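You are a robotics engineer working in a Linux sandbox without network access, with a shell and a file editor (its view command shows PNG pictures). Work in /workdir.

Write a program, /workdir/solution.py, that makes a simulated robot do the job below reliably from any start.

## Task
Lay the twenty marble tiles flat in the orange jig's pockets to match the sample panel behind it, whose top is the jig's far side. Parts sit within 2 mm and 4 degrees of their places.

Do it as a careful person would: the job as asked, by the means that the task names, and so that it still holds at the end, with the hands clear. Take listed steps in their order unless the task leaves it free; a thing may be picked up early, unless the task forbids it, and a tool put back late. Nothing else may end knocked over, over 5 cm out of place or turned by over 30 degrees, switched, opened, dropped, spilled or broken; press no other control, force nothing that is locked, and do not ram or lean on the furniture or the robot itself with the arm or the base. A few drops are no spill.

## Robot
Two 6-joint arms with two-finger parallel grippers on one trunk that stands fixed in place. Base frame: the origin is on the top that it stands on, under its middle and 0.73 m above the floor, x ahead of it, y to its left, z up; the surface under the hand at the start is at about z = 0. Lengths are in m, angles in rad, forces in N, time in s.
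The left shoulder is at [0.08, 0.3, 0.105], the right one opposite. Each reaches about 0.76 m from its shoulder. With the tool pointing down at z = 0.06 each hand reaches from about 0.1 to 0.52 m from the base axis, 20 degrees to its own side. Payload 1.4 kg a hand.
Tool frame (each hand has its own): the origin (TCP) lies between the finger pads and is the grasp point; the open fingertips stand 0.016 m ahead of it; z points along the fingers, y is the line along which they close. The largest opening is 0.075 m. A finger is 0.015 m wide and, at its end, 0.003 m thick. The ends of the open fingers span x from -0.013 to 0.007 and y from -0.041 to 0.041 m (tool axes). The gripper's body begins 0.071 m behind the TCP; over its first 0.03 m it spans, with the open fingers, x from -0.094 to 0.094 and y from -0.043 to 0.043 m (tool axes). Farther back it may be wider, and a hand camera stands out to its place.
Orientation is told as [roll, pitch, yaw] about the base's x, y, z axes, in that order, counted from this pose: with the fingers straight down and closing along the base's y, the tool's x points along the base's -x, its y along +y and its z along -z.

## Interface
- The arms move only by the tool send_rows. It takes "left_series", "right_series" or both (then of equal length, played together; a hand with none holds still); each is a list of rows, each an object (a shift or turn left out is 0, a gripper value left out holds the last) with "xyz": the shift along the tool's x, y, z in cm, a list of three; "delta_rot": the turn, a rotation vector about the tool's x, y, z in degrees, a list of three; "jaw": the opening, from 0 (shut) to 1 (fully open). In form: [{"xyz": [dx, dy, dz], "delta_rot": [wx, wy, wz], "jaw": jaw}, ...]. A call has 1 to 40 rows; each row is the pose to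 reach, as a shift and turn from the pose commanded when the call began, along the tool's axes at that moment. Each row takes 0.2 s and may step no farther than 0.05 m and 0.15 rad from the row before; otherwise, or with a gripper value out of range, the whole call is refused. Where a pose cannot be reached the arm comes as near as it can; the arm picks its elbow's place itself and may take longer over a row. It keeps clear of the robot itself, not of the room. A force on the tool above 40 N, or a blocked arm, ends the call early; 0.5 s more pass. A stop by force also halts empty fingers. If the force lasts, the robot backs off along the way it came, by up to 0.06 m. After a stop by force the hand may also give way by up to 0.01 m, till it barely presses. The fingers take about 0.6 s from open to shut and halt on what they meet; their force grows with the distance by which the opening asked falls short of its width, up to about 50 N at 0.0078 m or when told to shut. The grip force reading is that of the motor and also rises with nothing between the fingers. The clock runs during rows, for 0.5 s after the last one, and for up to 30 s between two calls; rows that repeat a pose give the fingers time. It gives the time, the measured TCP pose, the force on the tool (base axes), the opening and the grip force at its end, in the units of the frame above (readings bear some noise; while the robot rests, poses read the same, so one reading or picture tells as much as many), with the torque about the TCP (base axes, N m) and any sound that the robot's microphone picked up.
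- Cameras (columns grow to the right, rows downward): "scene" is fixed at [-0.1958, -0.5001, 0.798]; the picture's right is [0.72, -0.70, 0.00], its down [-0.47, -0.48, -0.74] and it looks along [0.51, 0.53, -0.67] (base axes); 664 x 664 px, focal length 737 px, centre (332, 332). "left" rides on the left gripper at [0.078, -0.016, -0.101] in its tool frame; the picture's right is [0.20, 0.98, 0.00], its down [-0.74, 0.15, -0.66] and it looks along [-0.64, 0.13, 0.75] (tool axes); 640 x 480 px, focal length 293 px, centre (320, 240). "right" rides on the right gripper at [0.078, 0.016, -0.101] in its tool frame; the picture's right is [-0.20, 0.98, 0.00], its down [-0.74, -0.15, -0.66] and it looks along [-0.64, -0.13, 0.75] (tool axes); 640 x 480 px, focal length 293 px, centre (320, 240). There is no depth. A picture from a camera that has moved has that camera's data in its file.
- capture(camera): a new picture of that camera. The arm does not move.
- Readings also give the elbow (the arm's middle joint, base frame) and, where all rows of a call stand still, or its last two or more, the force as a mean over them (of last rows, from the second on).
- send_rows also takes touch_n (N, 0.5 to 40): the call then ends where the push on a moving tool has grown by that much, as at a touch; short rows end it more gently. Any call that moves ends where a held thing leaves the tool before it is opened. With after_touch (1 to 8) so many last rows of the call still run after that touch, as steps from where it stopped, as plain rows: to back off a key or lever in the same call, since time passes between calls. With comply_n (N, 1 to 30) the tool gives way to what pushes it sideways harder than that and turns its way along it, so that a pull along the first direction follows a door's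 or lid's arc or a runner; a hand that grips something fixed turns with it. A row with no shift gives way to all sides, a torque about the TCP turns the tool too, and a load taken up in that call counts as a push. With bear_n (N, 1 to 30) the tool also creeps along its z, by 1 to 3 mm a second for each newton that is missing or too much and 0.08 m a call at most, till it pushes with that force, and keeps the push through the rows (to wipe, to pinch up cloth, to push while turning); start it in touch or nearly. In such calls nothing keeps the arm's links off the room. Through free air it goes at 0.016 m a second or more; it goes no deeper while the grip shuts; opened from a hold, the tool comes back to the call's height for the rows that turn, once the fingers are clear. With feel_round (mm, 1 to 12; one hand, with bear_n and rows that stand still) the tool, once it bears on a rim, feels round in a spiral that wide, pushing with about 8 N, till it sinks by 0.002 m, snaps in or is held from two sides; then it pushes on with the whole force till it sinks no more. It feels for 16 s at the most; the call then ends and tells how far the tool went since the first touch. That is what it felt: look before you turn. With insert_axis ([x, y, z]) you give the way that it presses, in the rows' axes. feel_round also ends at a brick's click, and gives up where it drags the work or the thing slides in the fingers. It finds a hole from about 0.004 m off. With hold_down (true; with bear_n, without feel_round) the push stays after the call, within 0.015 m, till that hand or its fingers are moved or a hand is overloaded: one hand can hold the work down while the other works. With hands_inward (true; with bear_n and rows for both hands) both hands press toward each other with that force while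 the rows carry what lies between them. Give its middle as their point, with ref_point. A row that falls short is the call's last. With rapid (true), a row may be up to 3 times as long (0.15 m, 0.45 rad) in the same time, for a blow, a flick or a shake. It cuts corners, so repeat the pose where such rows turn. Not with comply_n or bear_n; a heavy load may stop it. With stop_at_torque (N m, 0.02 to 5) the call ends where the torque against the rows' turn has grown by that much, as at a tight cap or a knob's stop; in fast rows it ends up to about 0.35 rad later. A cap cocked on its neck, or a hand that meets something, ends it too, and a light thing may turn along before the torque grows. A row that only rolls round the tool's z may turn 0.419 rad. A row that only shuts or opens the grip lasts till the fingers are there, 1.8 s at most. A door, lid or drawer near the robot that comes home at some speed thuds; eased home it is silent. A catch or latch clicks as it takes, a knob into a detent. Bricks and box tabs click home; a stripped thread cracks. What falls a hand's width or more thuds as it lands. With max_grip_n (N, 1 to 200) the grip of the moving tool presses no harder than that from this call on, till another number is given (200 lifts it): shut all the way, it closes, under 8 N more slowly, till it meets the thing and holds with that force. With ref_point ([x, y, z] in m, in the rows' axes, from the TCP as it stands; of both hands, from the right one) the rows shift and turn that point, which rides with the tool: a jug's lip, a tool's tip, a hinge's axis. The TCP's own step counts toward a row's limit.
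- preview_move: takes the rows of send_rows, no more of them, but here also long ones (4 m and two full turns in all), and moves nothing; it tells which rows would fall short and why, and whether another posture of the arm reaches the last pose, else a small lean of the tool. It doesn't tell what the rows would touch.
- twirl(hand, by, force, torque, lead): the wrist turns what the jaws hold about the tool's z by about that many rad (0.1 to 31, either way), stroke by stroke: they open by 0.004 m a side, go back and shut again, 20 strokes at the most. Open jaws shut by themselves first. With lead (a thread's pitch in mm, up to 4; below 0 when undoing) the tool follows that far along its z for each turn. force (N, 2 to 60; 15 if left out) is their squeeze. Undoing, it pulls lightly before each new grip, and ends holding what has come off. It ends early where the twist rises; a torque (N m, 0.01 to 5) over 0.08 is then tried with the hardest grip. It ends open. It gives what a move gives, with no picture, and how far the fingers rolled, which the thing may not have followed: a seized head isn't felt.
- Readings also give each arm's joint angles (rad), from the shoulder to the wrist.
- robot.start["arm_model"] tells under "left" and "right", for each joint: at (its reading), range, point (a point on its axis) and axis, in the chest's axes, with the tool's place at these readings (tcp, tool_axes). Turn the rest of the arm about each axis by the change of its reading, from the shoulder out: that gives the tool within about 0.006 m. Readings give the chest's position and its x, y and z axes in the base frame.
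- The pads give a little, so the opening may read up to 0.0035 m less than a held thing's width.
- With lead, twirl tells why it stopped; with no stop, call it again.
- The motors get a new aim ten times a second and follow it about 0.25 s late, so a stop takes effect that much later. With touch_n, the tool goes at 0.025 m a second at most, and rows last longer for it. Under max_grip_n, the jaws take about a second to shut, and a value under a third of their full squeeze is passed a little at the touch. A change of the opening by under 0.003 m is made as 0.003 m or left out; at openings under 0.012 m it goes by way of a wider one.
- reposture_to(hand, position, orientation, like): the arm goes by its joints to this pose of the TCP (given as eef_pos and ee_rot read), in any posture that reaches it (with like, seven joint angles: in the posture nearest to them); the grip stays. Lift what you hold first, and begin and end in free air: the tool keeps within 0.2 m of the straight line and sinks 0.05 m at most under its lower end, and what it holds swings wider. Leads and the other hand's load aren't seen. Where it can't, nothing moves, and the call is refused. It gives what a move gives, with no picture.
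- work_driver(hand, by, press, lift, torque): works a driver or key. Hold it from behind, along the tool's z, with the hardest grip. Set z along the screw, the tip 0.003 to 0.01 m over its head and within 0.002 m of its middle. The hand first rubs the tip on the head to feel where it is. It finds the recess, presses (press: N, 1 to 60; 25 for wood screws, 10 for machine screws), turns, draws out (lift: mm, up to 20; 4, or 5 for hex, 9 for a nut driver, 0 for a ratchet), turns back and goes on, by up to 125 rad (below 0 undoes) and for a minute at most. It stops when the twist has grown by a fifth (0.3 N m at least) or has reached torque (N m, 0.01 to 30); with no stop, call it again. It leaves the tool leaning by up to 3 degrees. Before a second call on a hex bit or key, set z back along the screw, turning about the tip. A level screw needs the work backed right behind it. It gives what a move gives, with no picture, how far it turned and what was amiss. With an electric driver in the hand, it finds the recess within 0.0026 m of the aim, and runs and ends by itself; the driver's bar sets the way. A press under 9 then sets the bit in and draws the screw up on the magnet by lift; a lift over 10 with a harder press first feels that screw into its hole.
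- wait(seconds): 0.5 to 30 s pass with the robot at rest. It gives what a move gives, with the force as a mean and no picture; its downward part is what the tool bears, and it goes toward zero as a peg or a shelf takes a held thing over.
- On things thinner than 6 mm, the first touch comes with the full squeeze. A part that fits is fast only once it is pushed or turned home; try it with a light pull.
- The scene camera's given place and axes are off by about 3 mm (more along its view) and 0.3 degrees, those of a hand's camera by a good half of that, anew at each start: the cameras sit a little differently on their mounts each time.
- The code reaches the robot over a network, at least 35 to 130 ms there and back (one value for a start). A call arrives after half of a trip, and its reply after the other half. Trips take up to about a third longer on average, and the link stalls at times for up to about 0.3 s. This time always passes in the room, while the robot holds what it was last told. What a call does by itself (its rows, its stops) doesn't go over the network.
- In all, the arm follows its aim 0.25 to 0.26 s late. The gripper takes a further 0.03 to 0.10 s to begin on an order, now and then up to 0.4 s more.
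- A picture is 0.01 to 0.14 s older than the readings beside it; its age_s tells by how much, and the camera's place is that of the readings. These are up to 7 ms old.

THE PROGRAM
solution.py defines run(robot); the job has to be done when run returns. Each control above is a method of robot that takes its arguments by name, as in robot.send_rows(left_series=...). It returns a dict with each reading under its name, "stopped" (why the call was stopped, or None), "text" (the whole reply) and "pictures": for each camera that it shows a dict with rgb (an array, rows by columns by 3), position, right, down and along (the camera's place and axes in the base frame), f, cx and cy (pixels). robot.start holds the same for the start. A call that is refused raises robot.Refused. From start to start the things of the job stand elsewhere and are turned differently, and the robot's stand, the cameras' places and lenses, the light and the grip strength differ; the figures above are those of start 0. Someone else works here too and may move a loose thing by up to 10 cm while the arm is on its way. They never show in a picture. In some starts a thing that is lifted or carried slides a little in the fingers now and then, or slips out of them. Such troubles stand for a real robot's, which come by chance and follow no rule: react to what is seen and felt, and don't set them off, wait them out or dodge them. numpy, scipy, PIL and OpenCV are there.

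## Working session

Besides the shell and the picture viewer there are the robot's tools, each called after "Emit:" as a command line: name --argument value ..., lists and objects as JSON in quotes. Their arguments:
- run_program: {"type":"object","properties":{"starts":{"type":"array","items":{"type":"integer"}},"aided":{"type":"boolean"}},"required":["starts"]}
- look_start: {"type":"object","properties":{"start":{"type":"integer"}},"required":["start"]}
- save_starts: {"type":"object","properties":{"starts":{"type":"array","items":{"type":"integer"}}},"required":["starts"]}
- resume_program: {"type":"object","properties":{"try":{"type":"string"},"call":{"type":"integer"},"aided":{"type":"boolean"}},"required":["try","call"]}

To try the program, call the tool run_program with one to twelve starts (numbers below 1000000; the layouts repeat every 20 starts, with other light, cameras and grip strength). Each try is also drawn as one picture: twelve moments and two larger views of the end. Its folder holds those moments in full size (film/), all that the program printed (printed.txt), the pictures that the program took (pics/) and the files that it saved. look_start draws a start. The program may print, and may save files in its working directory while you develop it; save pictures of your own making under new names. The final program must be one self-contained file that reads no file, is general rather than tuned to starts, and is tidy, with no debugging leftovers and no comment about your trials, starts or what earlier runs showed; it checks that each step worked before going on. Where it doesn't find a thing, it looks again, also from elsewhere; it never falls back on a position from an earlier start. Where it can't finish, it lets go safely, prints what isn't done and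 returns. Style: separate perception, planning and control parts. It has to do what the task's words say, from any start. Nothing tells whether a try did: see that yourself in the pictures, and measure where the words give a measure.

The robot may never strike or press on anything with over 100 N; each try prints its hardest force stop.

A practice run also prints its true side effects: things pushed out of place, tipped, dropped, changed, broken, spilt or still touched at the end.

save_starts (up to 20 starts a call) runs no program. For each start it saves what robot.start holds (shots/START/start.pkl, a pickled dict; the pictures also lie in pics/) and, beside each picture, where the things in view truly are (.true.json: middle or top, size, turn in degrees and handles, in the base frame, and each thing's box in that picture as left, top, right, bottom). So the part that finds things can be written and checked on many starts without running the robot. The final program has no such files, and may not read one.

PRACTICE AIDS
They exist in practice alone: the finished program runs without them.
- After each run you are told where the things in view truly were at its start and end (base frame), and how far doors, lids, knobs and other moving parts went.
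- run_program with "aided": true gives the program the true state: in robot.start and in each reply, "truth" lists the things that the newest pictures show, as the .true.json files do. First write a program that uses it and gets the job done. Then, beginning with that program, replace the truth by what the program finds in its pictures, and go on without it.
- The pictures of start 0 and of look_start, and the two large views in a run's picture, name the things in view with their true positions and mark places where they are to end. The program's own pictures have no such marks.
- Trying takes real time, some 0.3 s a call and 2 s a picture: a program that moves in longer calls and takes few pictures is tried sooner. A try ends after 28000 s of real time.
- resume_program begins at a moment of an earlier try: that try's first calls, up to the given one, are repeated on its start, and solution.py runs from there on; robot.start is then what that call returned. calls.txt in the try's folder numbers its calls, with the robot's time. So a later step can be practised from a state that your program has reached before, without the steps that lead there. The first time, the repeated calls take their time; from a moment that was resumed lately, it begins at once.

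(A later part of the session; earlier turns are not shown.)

View /workdir/v/a.png

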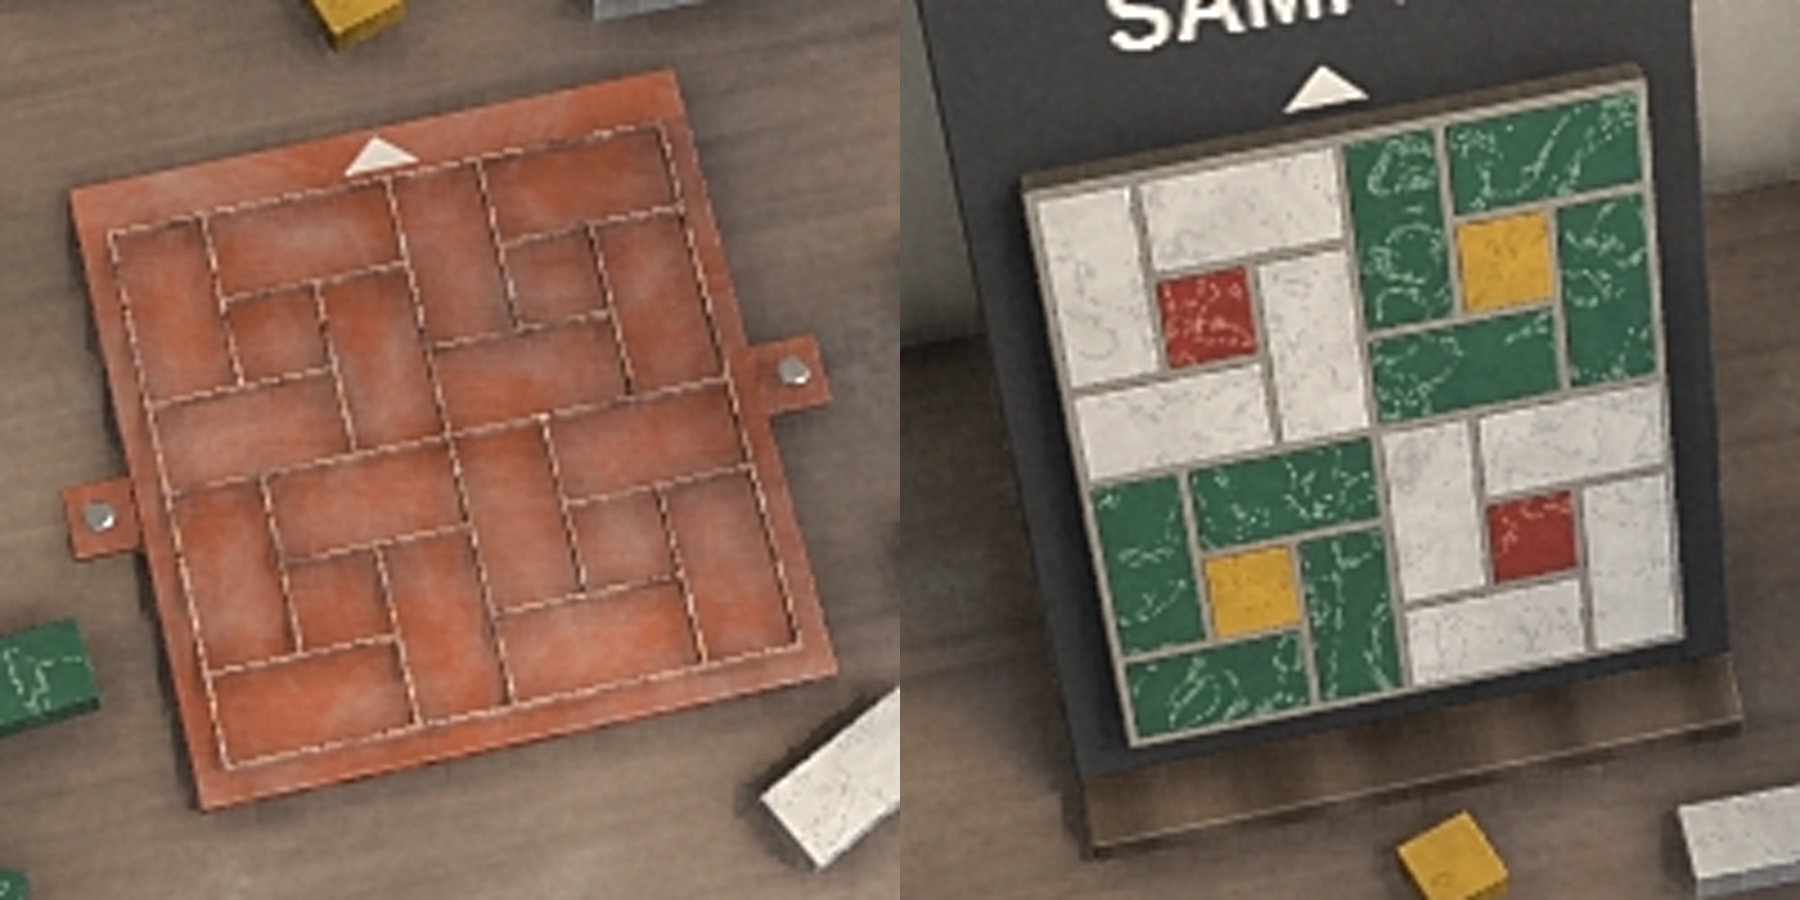

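```bash
cd /workdir; cat > plot0.py <<'E'
import pickle, numpy as np, cv2, json
S=900
img=np.full((1000,1300,3),255,np.uint8)
def px(x,y): return (int(750-y*S),int(850-x*S))
col={'white':(150,150,150),'green':(0,160,0),'red':(0,0,220),'yellow':(0,200,230)}
for b in (0.3,-0.3):
    for r in (0.1,0.15,0.47,0.52): cv2.circle(img,px(0.06,b),int(r*S),(200,200,255),1)
cv2.circle(img,px(0,0),20,(0,0,0),1)
for s in range(20):
    th={}
    for c in ['scene','left','right']:
        for t in json.load(open(f'shots/{s}/pics/000_{c}.true.json'))['things']:
            th[(t['name'],tuple(t['centre']))]=t
    for k,t in th.items():
        x,y,_=t['centre']; a=np.radians(t['yaw']); L,W=t['size'][:2]
        P=[px(x+u*L/2*np.cos(a)-v*W/2*np.sin(a),y+u*L/2*np.sin(a)+v*W/2*np.cos(a)) for u,v in((1,1),(1,-1),(-1,-1),(-1,1))]
        cv2.polylines(img,[np.array(P)],True,col[k[0].split()[0]],1)
        d=min(np.hypot(x-.06,y-.3),np.hypot(x-.06,y+.3))
        if d>0.47 or d<0.14:
            cv2.putText(img,str(s),px(x,y),0,0.5,(0,0,0),1); print(s,k,round(d,3),t['yaw'])
cv2.imwrite('v/a.png',img)
E
python3 plot0.py
```

```text
0 ('red marble square', (0.569, 0.386, 0.008)) 0.516 93.0
0 ('white marble tile', (0.152, 0.209, 0.008)) 0.129 -122.0
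0 ('white marble tile', (0.171, -0.22, 0.008)) 0.137 -69.0
1 ('yellow marble square', (0.536, -0.264, 0.008)) 0.477 -134.0
1 ('green marble tile', (0.117, 0.176, 0.008)) 0.136 -57.0
1 ('yellow marble square', (0.523, 0.166, 0.008)) 0.482 98.0
2 ('yellow marble square', (0.496, 0.116, 0.008)) 0.473 -57.0
2 ('yellow marble square', (0.559, 0.372, 0.008)) 0.504 55.0
2 ('red marble square', (0.572, -0.015, 0.008)) 0.586 -104.0
3 ('red marble square', (0.561, 0.298, 0.008)) 0.501 111.0
3 ('white marble tile', (0.099, -0.169, 0.008)) 0.137 109.0
3 ('white marble tile', (0.531, -0.18, 0.008)) 0.486 -70.0
4 ('white marble tile', (0.158, 0.266, 0.008)) 0.104 -92.0
4 ('white marble tile', (0.503, -0.071, 0.008)) 0.499 -91.0
5 ('red marble square', (0.523, 0.211, 0.008)) 0.471 9.0
5 ('yellow marble square', (0.586, -0.249, 0.008)) 0.528 -77.0
6 ('red marble square', (0.679, 0.236, 0.008)) 0.622 -167.0
6 ('yellow marble square', (0.6, -0.125, 0.008)) 0.568 164.0
6 ('green marble tile', (0.192, 0.3, 0.008)) 0.132 -76.0
7 ('white marble tile', (0.154, 0.285, 0.008)) 0.095 -67.0
7 ('yellow marble square', (0.039, -0.162, 0.008)) 0.14 -45.0
8 ('red marble square', (0.581, 0.192, 0.008)) 0.532 -132.0
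8 ('green marble tile', (0.19, 0.301, 0.008)) 0.13 -56.0
8 ('red marble square', (0.508, -0.004, 0.008)) 0.537 130.0
8 ('white marble tile', (0.497, -0.103, 0.008)) 0.479 -81.0
9 ('green marble tile', (0.133, 0.215, 0.008)) 0.112 -87.0
10 ('red marble square', (0.384, 0.667, 0.008)) 0.49 -91.0
10 ('white marble tile', (0.13, 0.397, 0.008)) 0.12 -139.0
10 ('white marble tile', (0.556, 0.056, 0.008)) 0.553 -78.0
11 ('white marble tile', (0.464, -0.018, 0.008)) 0.493 -73.0
12 ('white marble tile', (0.177, 0.275, 0.008)) 0.12 -179.0
12 ('yellow marble square', (0.453, 0.008, 0.008)) 0.49 -41.0
13 ('white marble tile', (0.124, -0.186, 0.008)) 0.131 -100.0
13 ('white marble tile', (0.507, -0.146, 0.008)) 0.473 -104.0
13 ('yellow marble square', (0.5, 0.062, 0.008)) 0.5 -60.0
14 ('green marble tile', (0.182, 0.232, 0.008)) 0.14 -87.0
14 ('red marble square', (0.584, 0.258, 0.008)) 0.526 69.0
14 ('white marble tile', (0.573, -0.227, 0.008)) 0.518 157.0
14 ('red marble square', (0.518, -0.063, 0.008)) 0.516 -134.0
16 ('green marble tile', (0.154, 0.316, 0.008)) 0.095 -65.0
17 ('yellow marble square', (0.589, -0.186, 0.008)) 0.541 89.0
17 ('green marble tile', (0.138, 0.203, 0.008)) 0.124 -107.0
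17 ('yellow marble square', (0.506, -0.003, 0.008)) 0.536 18.0
19 ('red marble square', (0.457, 0.567, 0.008)) 0.478 -9.0
19 ('yellow marble square', (0.59, -0.018, 0.008)) 0.6 175.0
19 ('white marble tile', (0.503, -0.073, 0.008)) 0.498 -53.0
```

View /workdir/v/a.png

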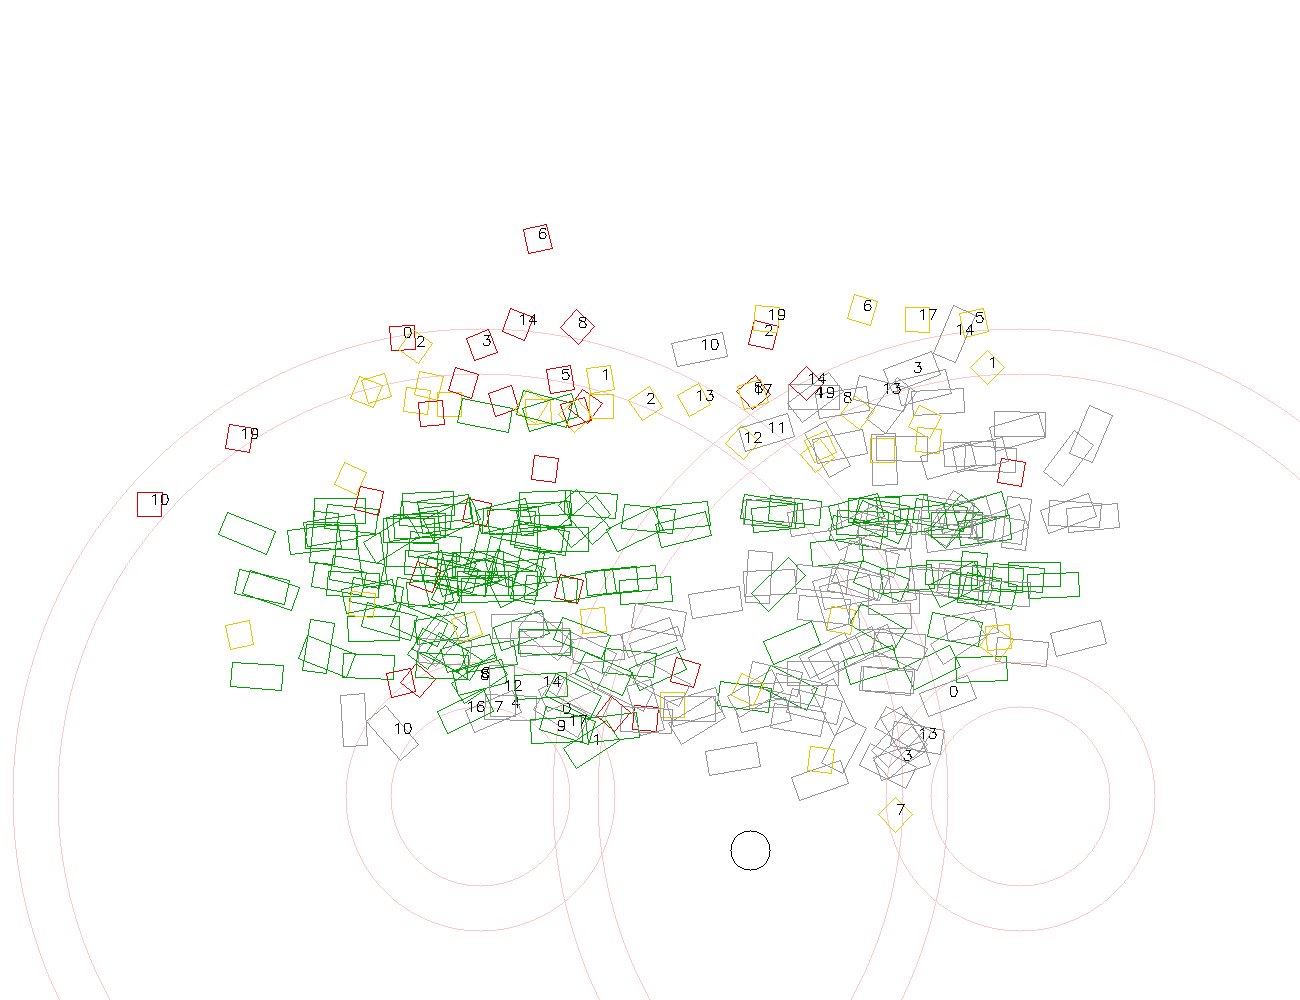

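```bash
cd /workdir; cat > solution.py <<'E'
import numpy as np, pickle, time
from scipy.spatial.transform import Rotation as Rot
def run(robot):
    log=[]
    def rec(tag,r):
        print('---',tag,list(r.get('pictures',{}).keys()),r.get('stopped'))
        print(r['text'])
        log.append((tag,r))
    print([m for m in dir(robot) if not m.startswith('_')])
    print(robot.start.keys())
    print(robot.start.get('truth'))
    r=robot.send_rows(left_series=[{'xyz':[0,0,0]}]); rec('still',r)
    r=robot.capture(camera='scene'); rec('cap',r)
    r=robot.preview_move(left_series=[{'xyz':[-30,0,0]}]); rec('prev',r)
    for p,o in [([0.38,0.05,0.12],[0,0,0]),([0.38,0.05,0.12],[0,0,-0.7]),([0.36,0.05,0.06],[0,0,-0.7]),([0.36,0.05,0.04],[0,0,0]),([0.40,0.05,0.10],[0,0.4,0]),([0.40,0.05,0.05],[0,0.4,0]),([0.36,0.05,0.12],[0,-0.4,0]),([0.36,0.05,0.06],[0,0,-1.57])]:
        try:
            r=robot.reposture_to(hand='left',position=p,orientation=o); rec(('rep',p,o),r)
            r=robot.capture(camera='left'); rec('cap',r)
        except robot.Refused as e: print('refused',e)
    r=robot.send_rows(left_series=[{'xyz':[0,0,0],'jaw':0.36}]*4); rec('jaw',r)
    r=robot.capture(camera='left'); rec('cap',r)
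    r=robot.capture(camera='scene'); rec('cap',r)
    r=robot.send_rows(left_series=[{'xyz':[0,0,0],'jaw':0.0}]*4); rec('jaw',r)
    r=robot.capture(camera='left'); rec('cap',r)
    pickle.dump(log,open('log.pkl','wb'))
E
```

```text
(no output)
```

Emit:
run_program --starts '[17]' --aided true

```text
start 17: the program ran to its end; ended at 10 s after 20 calls; force stops 0; side effects: none; picture: runs/003_start17/film.png
truly, at the start (base frame, m): white marble tile middle [0.214, -0.097, 0.008], turned -64.0 degrees; white marble tile middle [0.357, -0.275, 0.008], turned -98.0 degrees; green marble tile middle [0.289, 0.292, 0.008], turned -89.0 degrees; green marble tile middle [0.306, -0.316, 0.008], turned -90.0 degrees; red marble square middle [0.303, 0.361, 0.008], turned -20.0 degrees; white marble tile middle [0.158, 0.116, 0.008], turned -164.0 degrees; yellow marble square middle [0.589, -0.186, 0.008], turned 89.0 degrees; green marble tile middle [0.236, 0.187, 0.008], turned 69.0 degrees; white marble tile middle [0.093, -0.153, 0.008], turned -117.0 degrees; green marble tile middle [0.138, 0.203, 0.008], turned -107.0 degrees; green marble tile middle [0.345, 0.208, 0.008], turned -90.0 degrees; green marble tile middle [0.367, -0.189, 0.008], turned -83.0 degrees; white marble tile middle [0.276, -0.16, 0.008], turned -89.0 degrees; white marble tile middle [0.473, -0.3, 0.008], turned -91.0 degrees; yellow marble square middle [0.506, -0.003, 0.008], turned 18.0 degrees; green marble tile middle [0.299, 0.153, 0.008], turned -85.0 degrees
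truly, at the end (base frame, m): white marble tile middle [0.214, -0.097, 0.008], turned -64.0 degrees; white marble tile middle [0.357, -0.275, 0.008], turned -98.0 degrees; green marble tile middle [0.289, 0.292, 0.008], turned -89.0 degrees; green marble tile middle [0.306, -0.316, 0.008], turned -90.0 degrees; red marble square middle [0.303, 0.361, 0.008], turned -20.0 degrees; white marble tile middle [0.158, 0.116, 0.008], turned -164.0 degrees; yellow marble square middle [0.589, -0.186, 0.008], turned 89.0 degrees; white marble tile middle [0.093, -0.153, 0.008], turned -117.0 degrees; green marble tile middle [0.138, 0.203, 0.008], turned -107.0 degrees; green marble tile middle [0.367, -0.189, 0.008], turned -83.0 degrees; white marble tile middle [0.276, -0.16, 0.008], turned -89.0 degrees; white marble tile middle [0.473, -0.3, 0.008], turned -91.0 degrees; yellow marble square middle [0.506, -0.003, 0.008], turned 18.0 degrees; green marble tile middle [0.299, 0.153, 0.008], turned -85.0 degrees; red marble square middle [0.411, -0.303, 0.008], turned -50.0 degrees; white marble tile middle [0.496, -0.108, 0.008], turned -91.0 degrees
: [0.004, 0.0, -1.564]
left_ft_force: [0.8, -0.1, 0.1]
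left_torque: [-0.04, 0.05, 0.03]
left_gripper_width: 0.075
left_gripper_force: 0.1
left_joint angles: [0.773, 0.593, 0.0, 1.302, 1.243, 1.574, -0.791]
left_elbow: [0.1802, 0.1831, 0.3242]
right_eef_pos: [0.3983, -0.2967, 0.1193]
right_ee_rot: [0.003, 0.028, 0.014]
right_ft_force: [-0.6, -0.3, -0.2]
right_torque: [0.03, -0.02, 0.0]
right_gripper_width: 0.075
right_gripper_force: 0.1
right_joint angles: [0.009, 0.459, 0.0, 1.286, 1.424, 1.567, -0.007]
right_elbow: [0.1971, -0.299, 0.3422]
chest position: [-0.0002, 0.0, 0.1049]
chest axes: [[1.0, 0.0, 0.0], [0.0, 1.0, 0.0], [0.0, 0.0, 1.0]]
--- cap ['left'] None
taken
--- jaw [] None
time: 7.5
left_eef_pos: [0.3605, 0.0506, 0.0601]
left_ee_rot: [0.003, -0.003, -1.565]
left_ft_force: [0.3, 0.1, 0.5]
left_mean force: [0.23, -0.32, 0.17]
left_torque: [-0.03, 0.05, 0.01]
left_gripper_width: 0.0267
left_gripper_force: 0.1
left_joint angles: [0.773, 0.593, 0.0, 1.309, 1.232, 1.571, -0.792]
left_elbow: [0.1802, 0.1831, 0.3242]
right_eef_pos: [0.3983, -0.2968, 0.1193]
right_ee_rot: [0.003, 0.028, 0.014]
right_ft_force: [-0.1, -0.1, 0.4]
right_mean force: [0.09, -0.24, 0.04]
right_torque: [-0.01, 0.03, -0.04]
right_gripper_width: 0.075
right_gripper_force: 0.1
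right_joint angles: [0.009, 0.459, 0.0, 1.286, 1.424, 1.567, -0.007]
right_elbow: [0.1971, -0.299, 0.3422]
left joints allow a turn about the tool's z of: [1.222, -2.967]
chest position: [-0.0002, 0.0, 0.1049]
chest axes: [[1.0, 0.0, 0.0], [0.0, 1.0, 0.0], [0.0, 0.0, 1.0]]
--- cap ['left'] None
taken
--- cap ['scene'] None
taken
--- jaw [] None
time: 9.5
left_eef_pos: [0.3603, 0.0506, 0.0608]
left_ee_rot: [-0.002, -0.001, -1.567]
left_ft_force: [-0.4, 1.4, -0.2]
left_mean force: [-0.3, 0.03, 0.11]
left_torque: [-0.01, 0.02, -0.01]
left_gripper_width: 0.0
left_gripper_force: 45.9
left_joint angles: [0.773, 0.597, 0.0, 1.302, 1.241, 1.569, -0.794]
left_elbow: [0.18, 0.1821, 0.3229]
right_eef_pos: [0.3983, -0.2968, 0.1193]
right_ee_rot: [0.003, 0.028, 0.014]
right_ft_force: [-0.3, -0.3, 0.5]
right_mean force: [0.01, 0.06, 0.01]
right_torque: [-0.02, -0.01, -0.02]
right_gripper_width: 0.075
right_gripper_force: 0.1
right_joint angles: [0.009, 0.459, 0.0, 1.286, 1.424, 1.567, -0.007]
right_elbow: [0.1971, -0.299, 0.3422]
left joints allow a turn about the tool's z of: [1.222, -2.967]
chest position: [-0.0002, 0.0, 0.1049]
chest axes: [[1.0, 0.0, 0.0], [0.0, 1.0, 0.0], [0.0, 0.0, 1.0]]
--- cap ['left'] None
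taken
```

```bash
cd /workdir; ls -R runs/003_start17 | head -70; cat runs/003_start17/calls.txt; grep -v -E "^right|^chest|elbow|torque" runs/003_start17/printed.txt | cut -c1-400 | head -150
```

```text
runs/003_start17:
calls.txt
film
film.png
log.pkl
pics
printed.txt
solution.py

runs/003_start17/film:
00_0s.png
01_0s.png
02_1s.png
03_1s.png
04_1s.png
05_7s.png
06_7s.png
07_8s.png
08_8s.png
09_8s.png
10_10s.png
11_10s.png

runs/003_start17/pics:
000_left.json
000_left.png
000_right.json
000_right.png
000_scene.json
000_scene.png
002_scene.json
002_scene.png
007_left.json
007_left.png
009_left.json
009_left.png
013_left.json
013_left.png
015_left.json
015_left.png
018_left.json
018_left.png
019_scene.json
019_scene.png
021_left.json
021_left.png
1 0.8 s send_rows
2 0.8 s capture
3 0.9 s preview_move
4 2.1 s reposture_to
5 2.2 s capture
6 3.2 s reposture_to
7 3.2 s capture
8 4.3 s reposture_to
9 4.3 s capture
10 5.6 s reposture_to
11 5.7 s capture
12 7.5 s send_rows
13 7.5 s capture
14 7.6 s capture
15 9.5 s send_rows
16 9.6 s capture
['Refused', 'start']
[{'name': 'white marble tile', 'centre': [0.214, -0.097, 0.008], 'size': [0.057, 0.027, 0.015], 'yaw': -64.0, 'tilt': 0, 'foot_top_z': [0.0, 0.015]}, {'name': 'white marble tile', 'centre': [0.357, -0.275, 0.008], 'size': [0.057, 0.027, 0.015], 'yaw': -98.0, 'tilt': 0, 'foot_top_z': [0.0, 0.015]}, {'name': 'green marble tile', 'centre': [0.289, 0.292, 0.008], 'size': [0.057, 0.027, 0.015], 'yaw': 
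--- still [] None
time: 0.8
left_eef_pos: [0.3947, 0.2966, 0.1136]
left_ee_rot: [-0.004, 0.033, 0.0]
left_ft_force: [0.5, 0.1, -0.3]
left_mean force: [0.13, -0.13, -0.23]
left_gripper_width: 0.075
left_gripper_force: 0.1
left_joint angles: [0.007, 0.449, 0.0, 1.326, 1.4, 1.567, 0.007]
left joints allow a turn about the tool's z of: [2.094, -2.094]
--- cap ['scene'] None
taken
--- prev [] None
left hand would fall short: row 1 (row 1: joint 4 at its end (1 is at the shoulder); short by 0.248 m and 0.0 rad; no clear posture reaches the last pose from here)
refused it found no way there; nothing moved
refused it found no way there; nothing moved
--- ('rep', [0.36, 0.05, 0.06], [0, 0, -0.7]) [] None
time: 2.1
left_eef_pos: [0.3585, 0.0468, 0.0622]
left_ee_rot: [-0.004, -0.012, -0.708]
left_ft_force: [-1.4, 0.6, -1.5]
left_gripper_width: 0.075
left_gripper_force: 0.1
left_joint angles: [0.702, 0.653, 0.0, 1.204, 1.272, 1.567, -0.005]
--- cap ['left'] None
taken
--- ('rep', [0.36, 0.05, 0.04], [0, 0, 0]) [] None
time: 3.2
left_eef_pos: [0.3587, 0.0494, 0.037]
left_ee_rot: [0.005, 0.008, -0.003]
left_ft_force: [0.5, -0.4, 0.6]
left_gripper_width: 0.075
left_gripper_force: 0.1
left_joint angles: [0.632, 0.641, 0.0, 1.33, 1.182, 1.569, 0.628]
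--- cap ['left'] None
taken
refused it found no way there; nothing moved
refused it found no way there; nothing moved
--- ('rep', [0.36, 0.05, 0.12], [0, -0.4, 0]) [] None
time: 4.3
left_eef_pos: [0.3614, 0.0485, 0.1217]
left_ee_rot: [-0.011, -0.408, -0.002]
left_ft_force: [2.1, -0.6, 0.8]
left_gripper_width: 0.075
left_gripper_force: 0.1
left_joint angles: [0.737, 0.295, 0.0, 1.497, 1.031, 1.831, 0.689]
--- cap ['left'] None
taken
--- ('rep', [0.36, 0.05, 0.06], [0, 0, -1.57]) [] None
time: 5.6
left_eef_pos: [0.3606, 0.0514, 0.0622]
left_ee_rot: [0.004, 0.0, -1.564]
left_ft_force: [0.8, -0.1, 0.1]
left_gripper_width: 0.075
left_gripper_force: 0.1
left_joint angles: [0.773, 0.593, 0.0, 1.302, 1.243, 1.574, -0.791]
--- cap ['left'] None
taken
--- jaw [] None
time: 7.5
left_eef_pos: [0.3605, 0.0506, 0.0601]
left_ee_rot: [0.003, -0.003, -1.565]
left_ft_force: [0.3, 0.1, 0.5]
left_mean force: [0.23, -0.32, 0.17]
left_gripper_width: 0.0267
left_gripper_force: 0.1
left_joint angles: [0.773, 0.593, 0.0, 1.309, 1.232, 1.571, -0.792]
left joints allow a turn about the tool's z of: [1.222, -2.967]
--- cap ['left'] None
taken
--- cap ['scene'] None
taken
--- jaw [] None
time: 9.5
left_eef_pos: [0.3603, 0.0506, 0.0608]
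left_ee_rot: [-0.002, -0.001, -1.567]
left_ft_force: [-0.4, 1.4, -0.2]
left_mean force: [-0.3, 0.03, 0.11]
left_gripper_width: 0.0
left_gripper_force: 45.9
left_joint angles: [0.773, 0.597, 0.0, 1.302, 1.241, 1.569, -0.794]
left joints allow a turn about the tool's z of: [1.222, -2.967]
--- cap ['left'] None
taken
```

View /workdir/runs/003_start17/film.png

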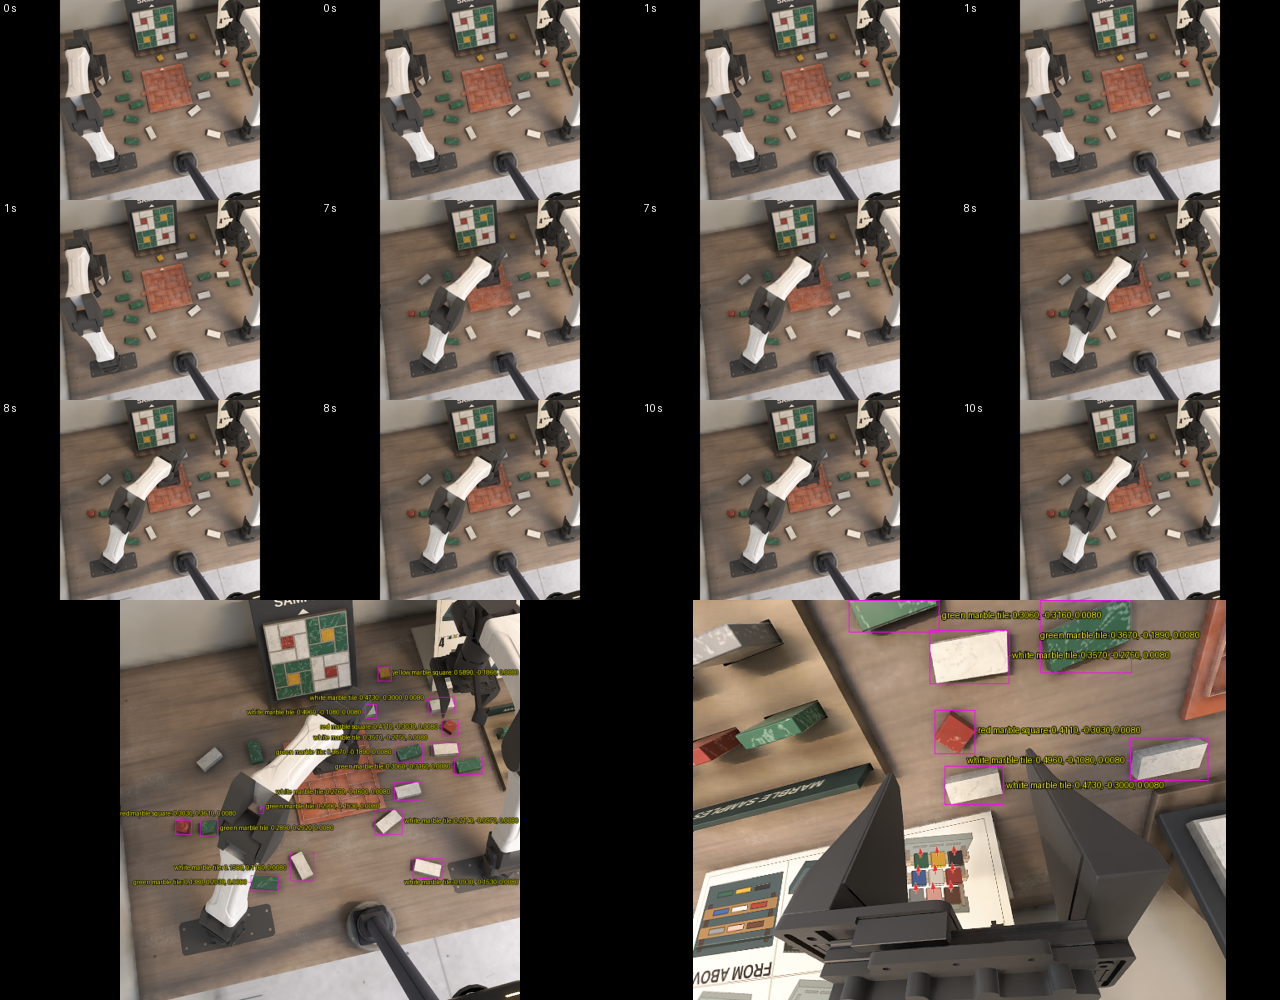

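```bash
cd /workdir; python3 -c "
import cv2,numpy as np
I=[cv2.imread(f'runs/003_start17/pics/{n}_left.png') for n in ['007','009','013','015','018','021']]
cv2.imwrite('v/a.png',np.vstack([np.hstack(I[:3]),np.hstack(I[3:])]))
cv2.imwrite('v/b.png',cv2.resize(I[1][0:300,100:560],None,fx=4,fy=4,interpolation=cv2.INTER_CUBIC))
"
```

```text
(no output)
```

View /workdir/v/a.png

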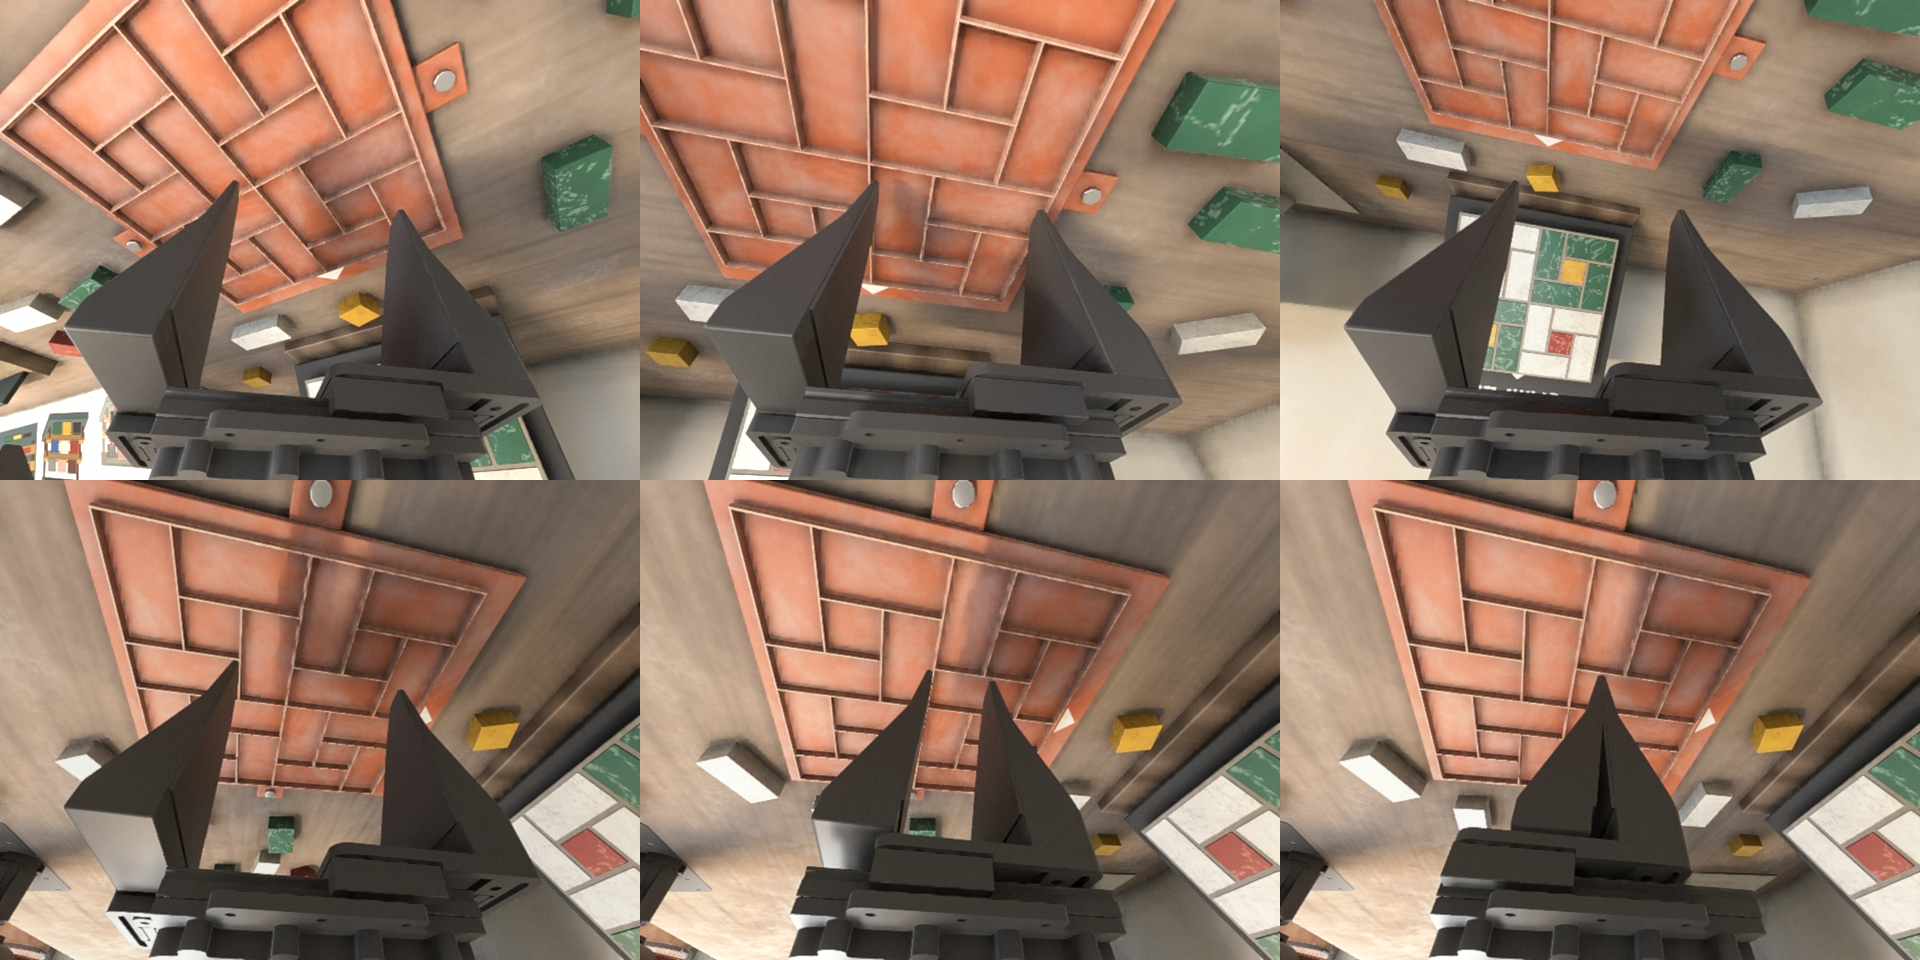

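View /workdir/v/b.png

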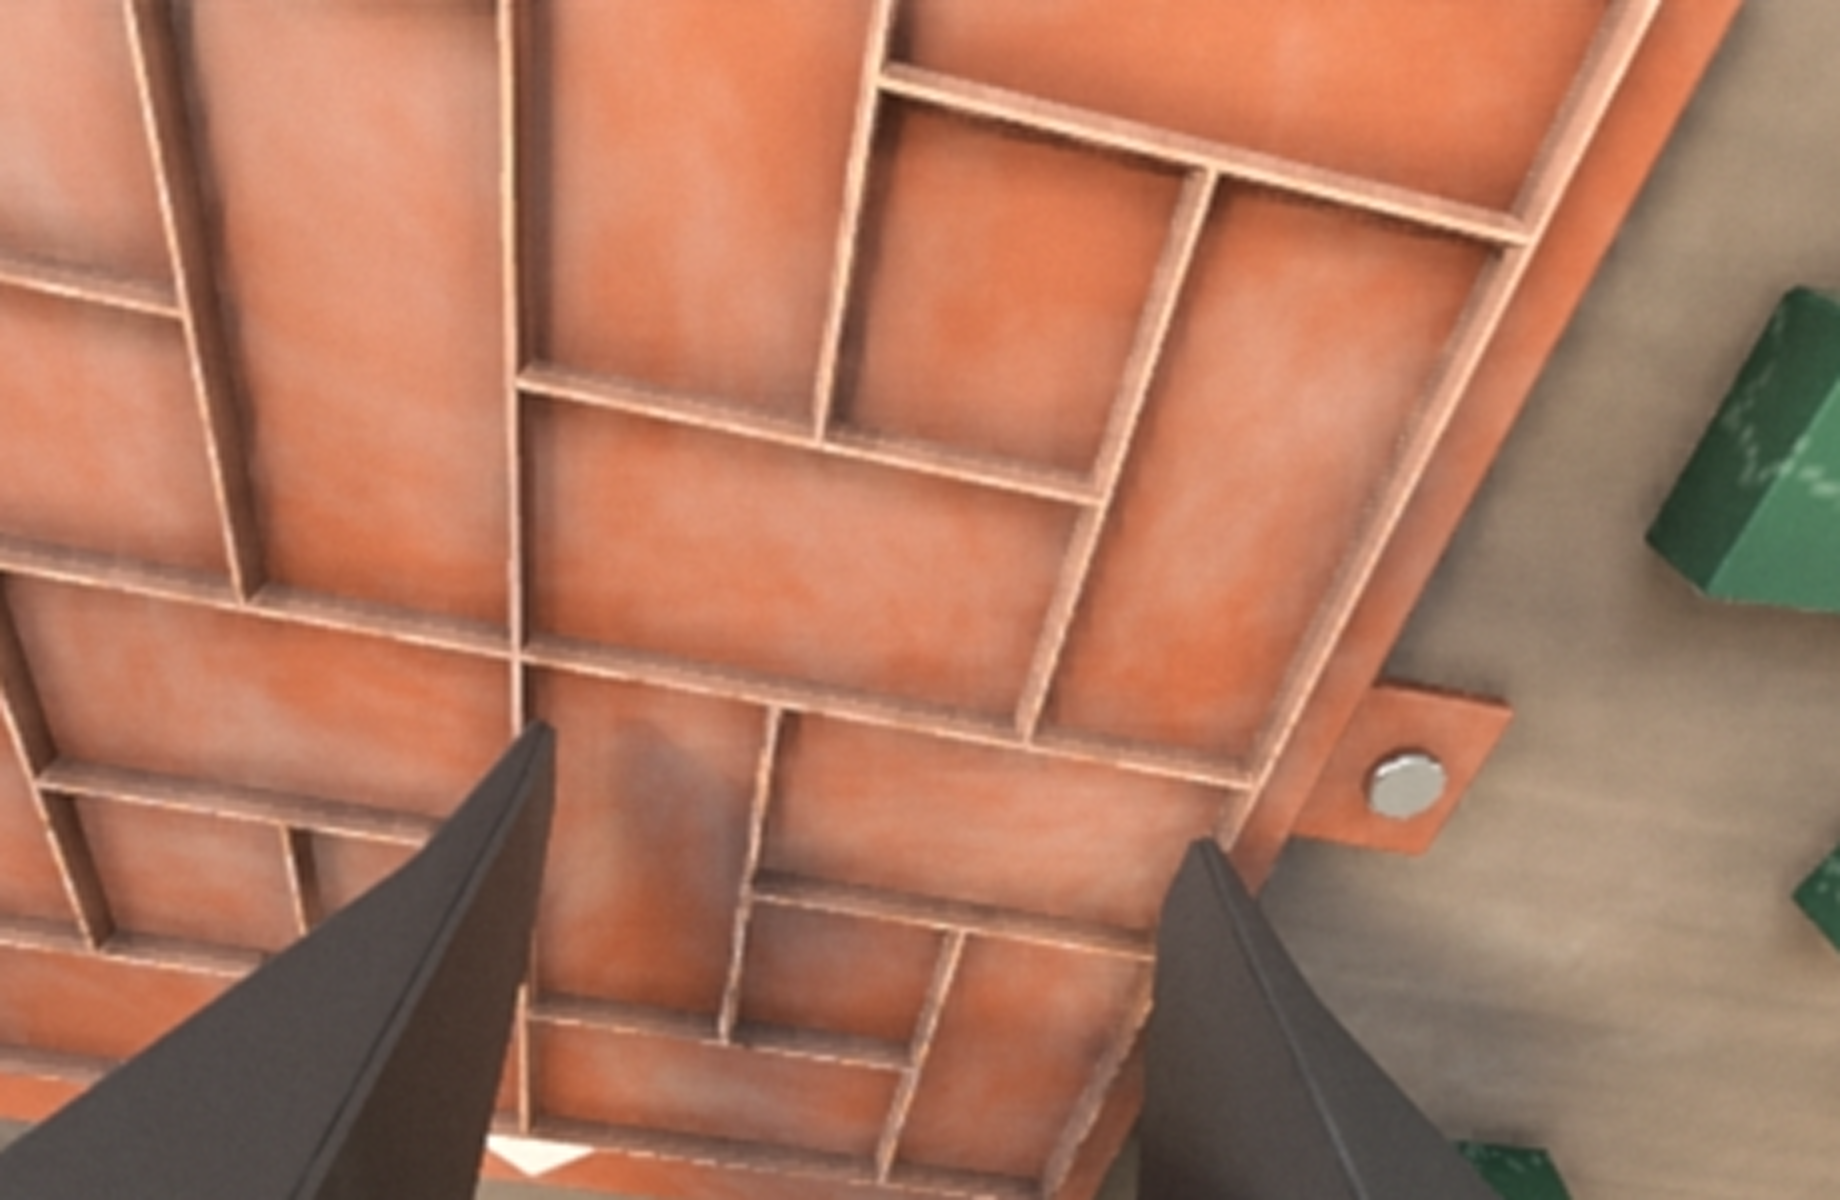

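```bash
cd /workdir; cat > rect.py <<'E'
import pickle, numpy as np, cv2, json
def rectify(p,z,x0,x1,y0,y1,res):
    X,Y=np.meshgrid(np.arange(x1,x0,-res),np.arange(y1,y0,-res),indexing='ij')
    P=np.stack([X,Y,np.full_like(X,z)],-1)-p['position']
    d=P@p['along']
    u=p['f']*(P@p['right'])/d+p['cx']; v=p['f']*(P@p['down'])/d+p['cy']
    return cv2.remap(p['rgb'],(u-.5).astype('f4'),(v-.5).astype('f4'),cv2.INTER_CUBIC)
if __name__=='__main__':
    ims=[]
    for s in range(20):
        d=pickle.load(open(f'shots/{s}/start.pkl','rb'))
        im=rectify(d['pictures']['scene'],0.008,-0.05,0.85,-0.55,0.75,0.002)[...,::-1].copy()
        for x in np.arange(0,0.9,0.1):
            for y in np.arange(-0.5,0.8,0.1):
                cv2.circle(im,(int((0.75-y)/.002),int((0.85-x)/.002)),3 if abs(y)<.01 else 1,(255,255,0),-1)
        cv2.putText(im,str(s),(10,30),0,1,(0,255,255),2)
        ims.append(im)
    for k in range(2):
        g=ims[k*12:k*12+12]
        while len(g)<12: g.append(np.zeros_like(ims[0]))
        cv2.imwrite(f'v/rect{k}.jpg',np.vstack([np.hstack(g[i:i+3]) for i in range(0,12 if k==0 else 9,3)]))
E
python3 rect.py
```

```text
(no output)
```

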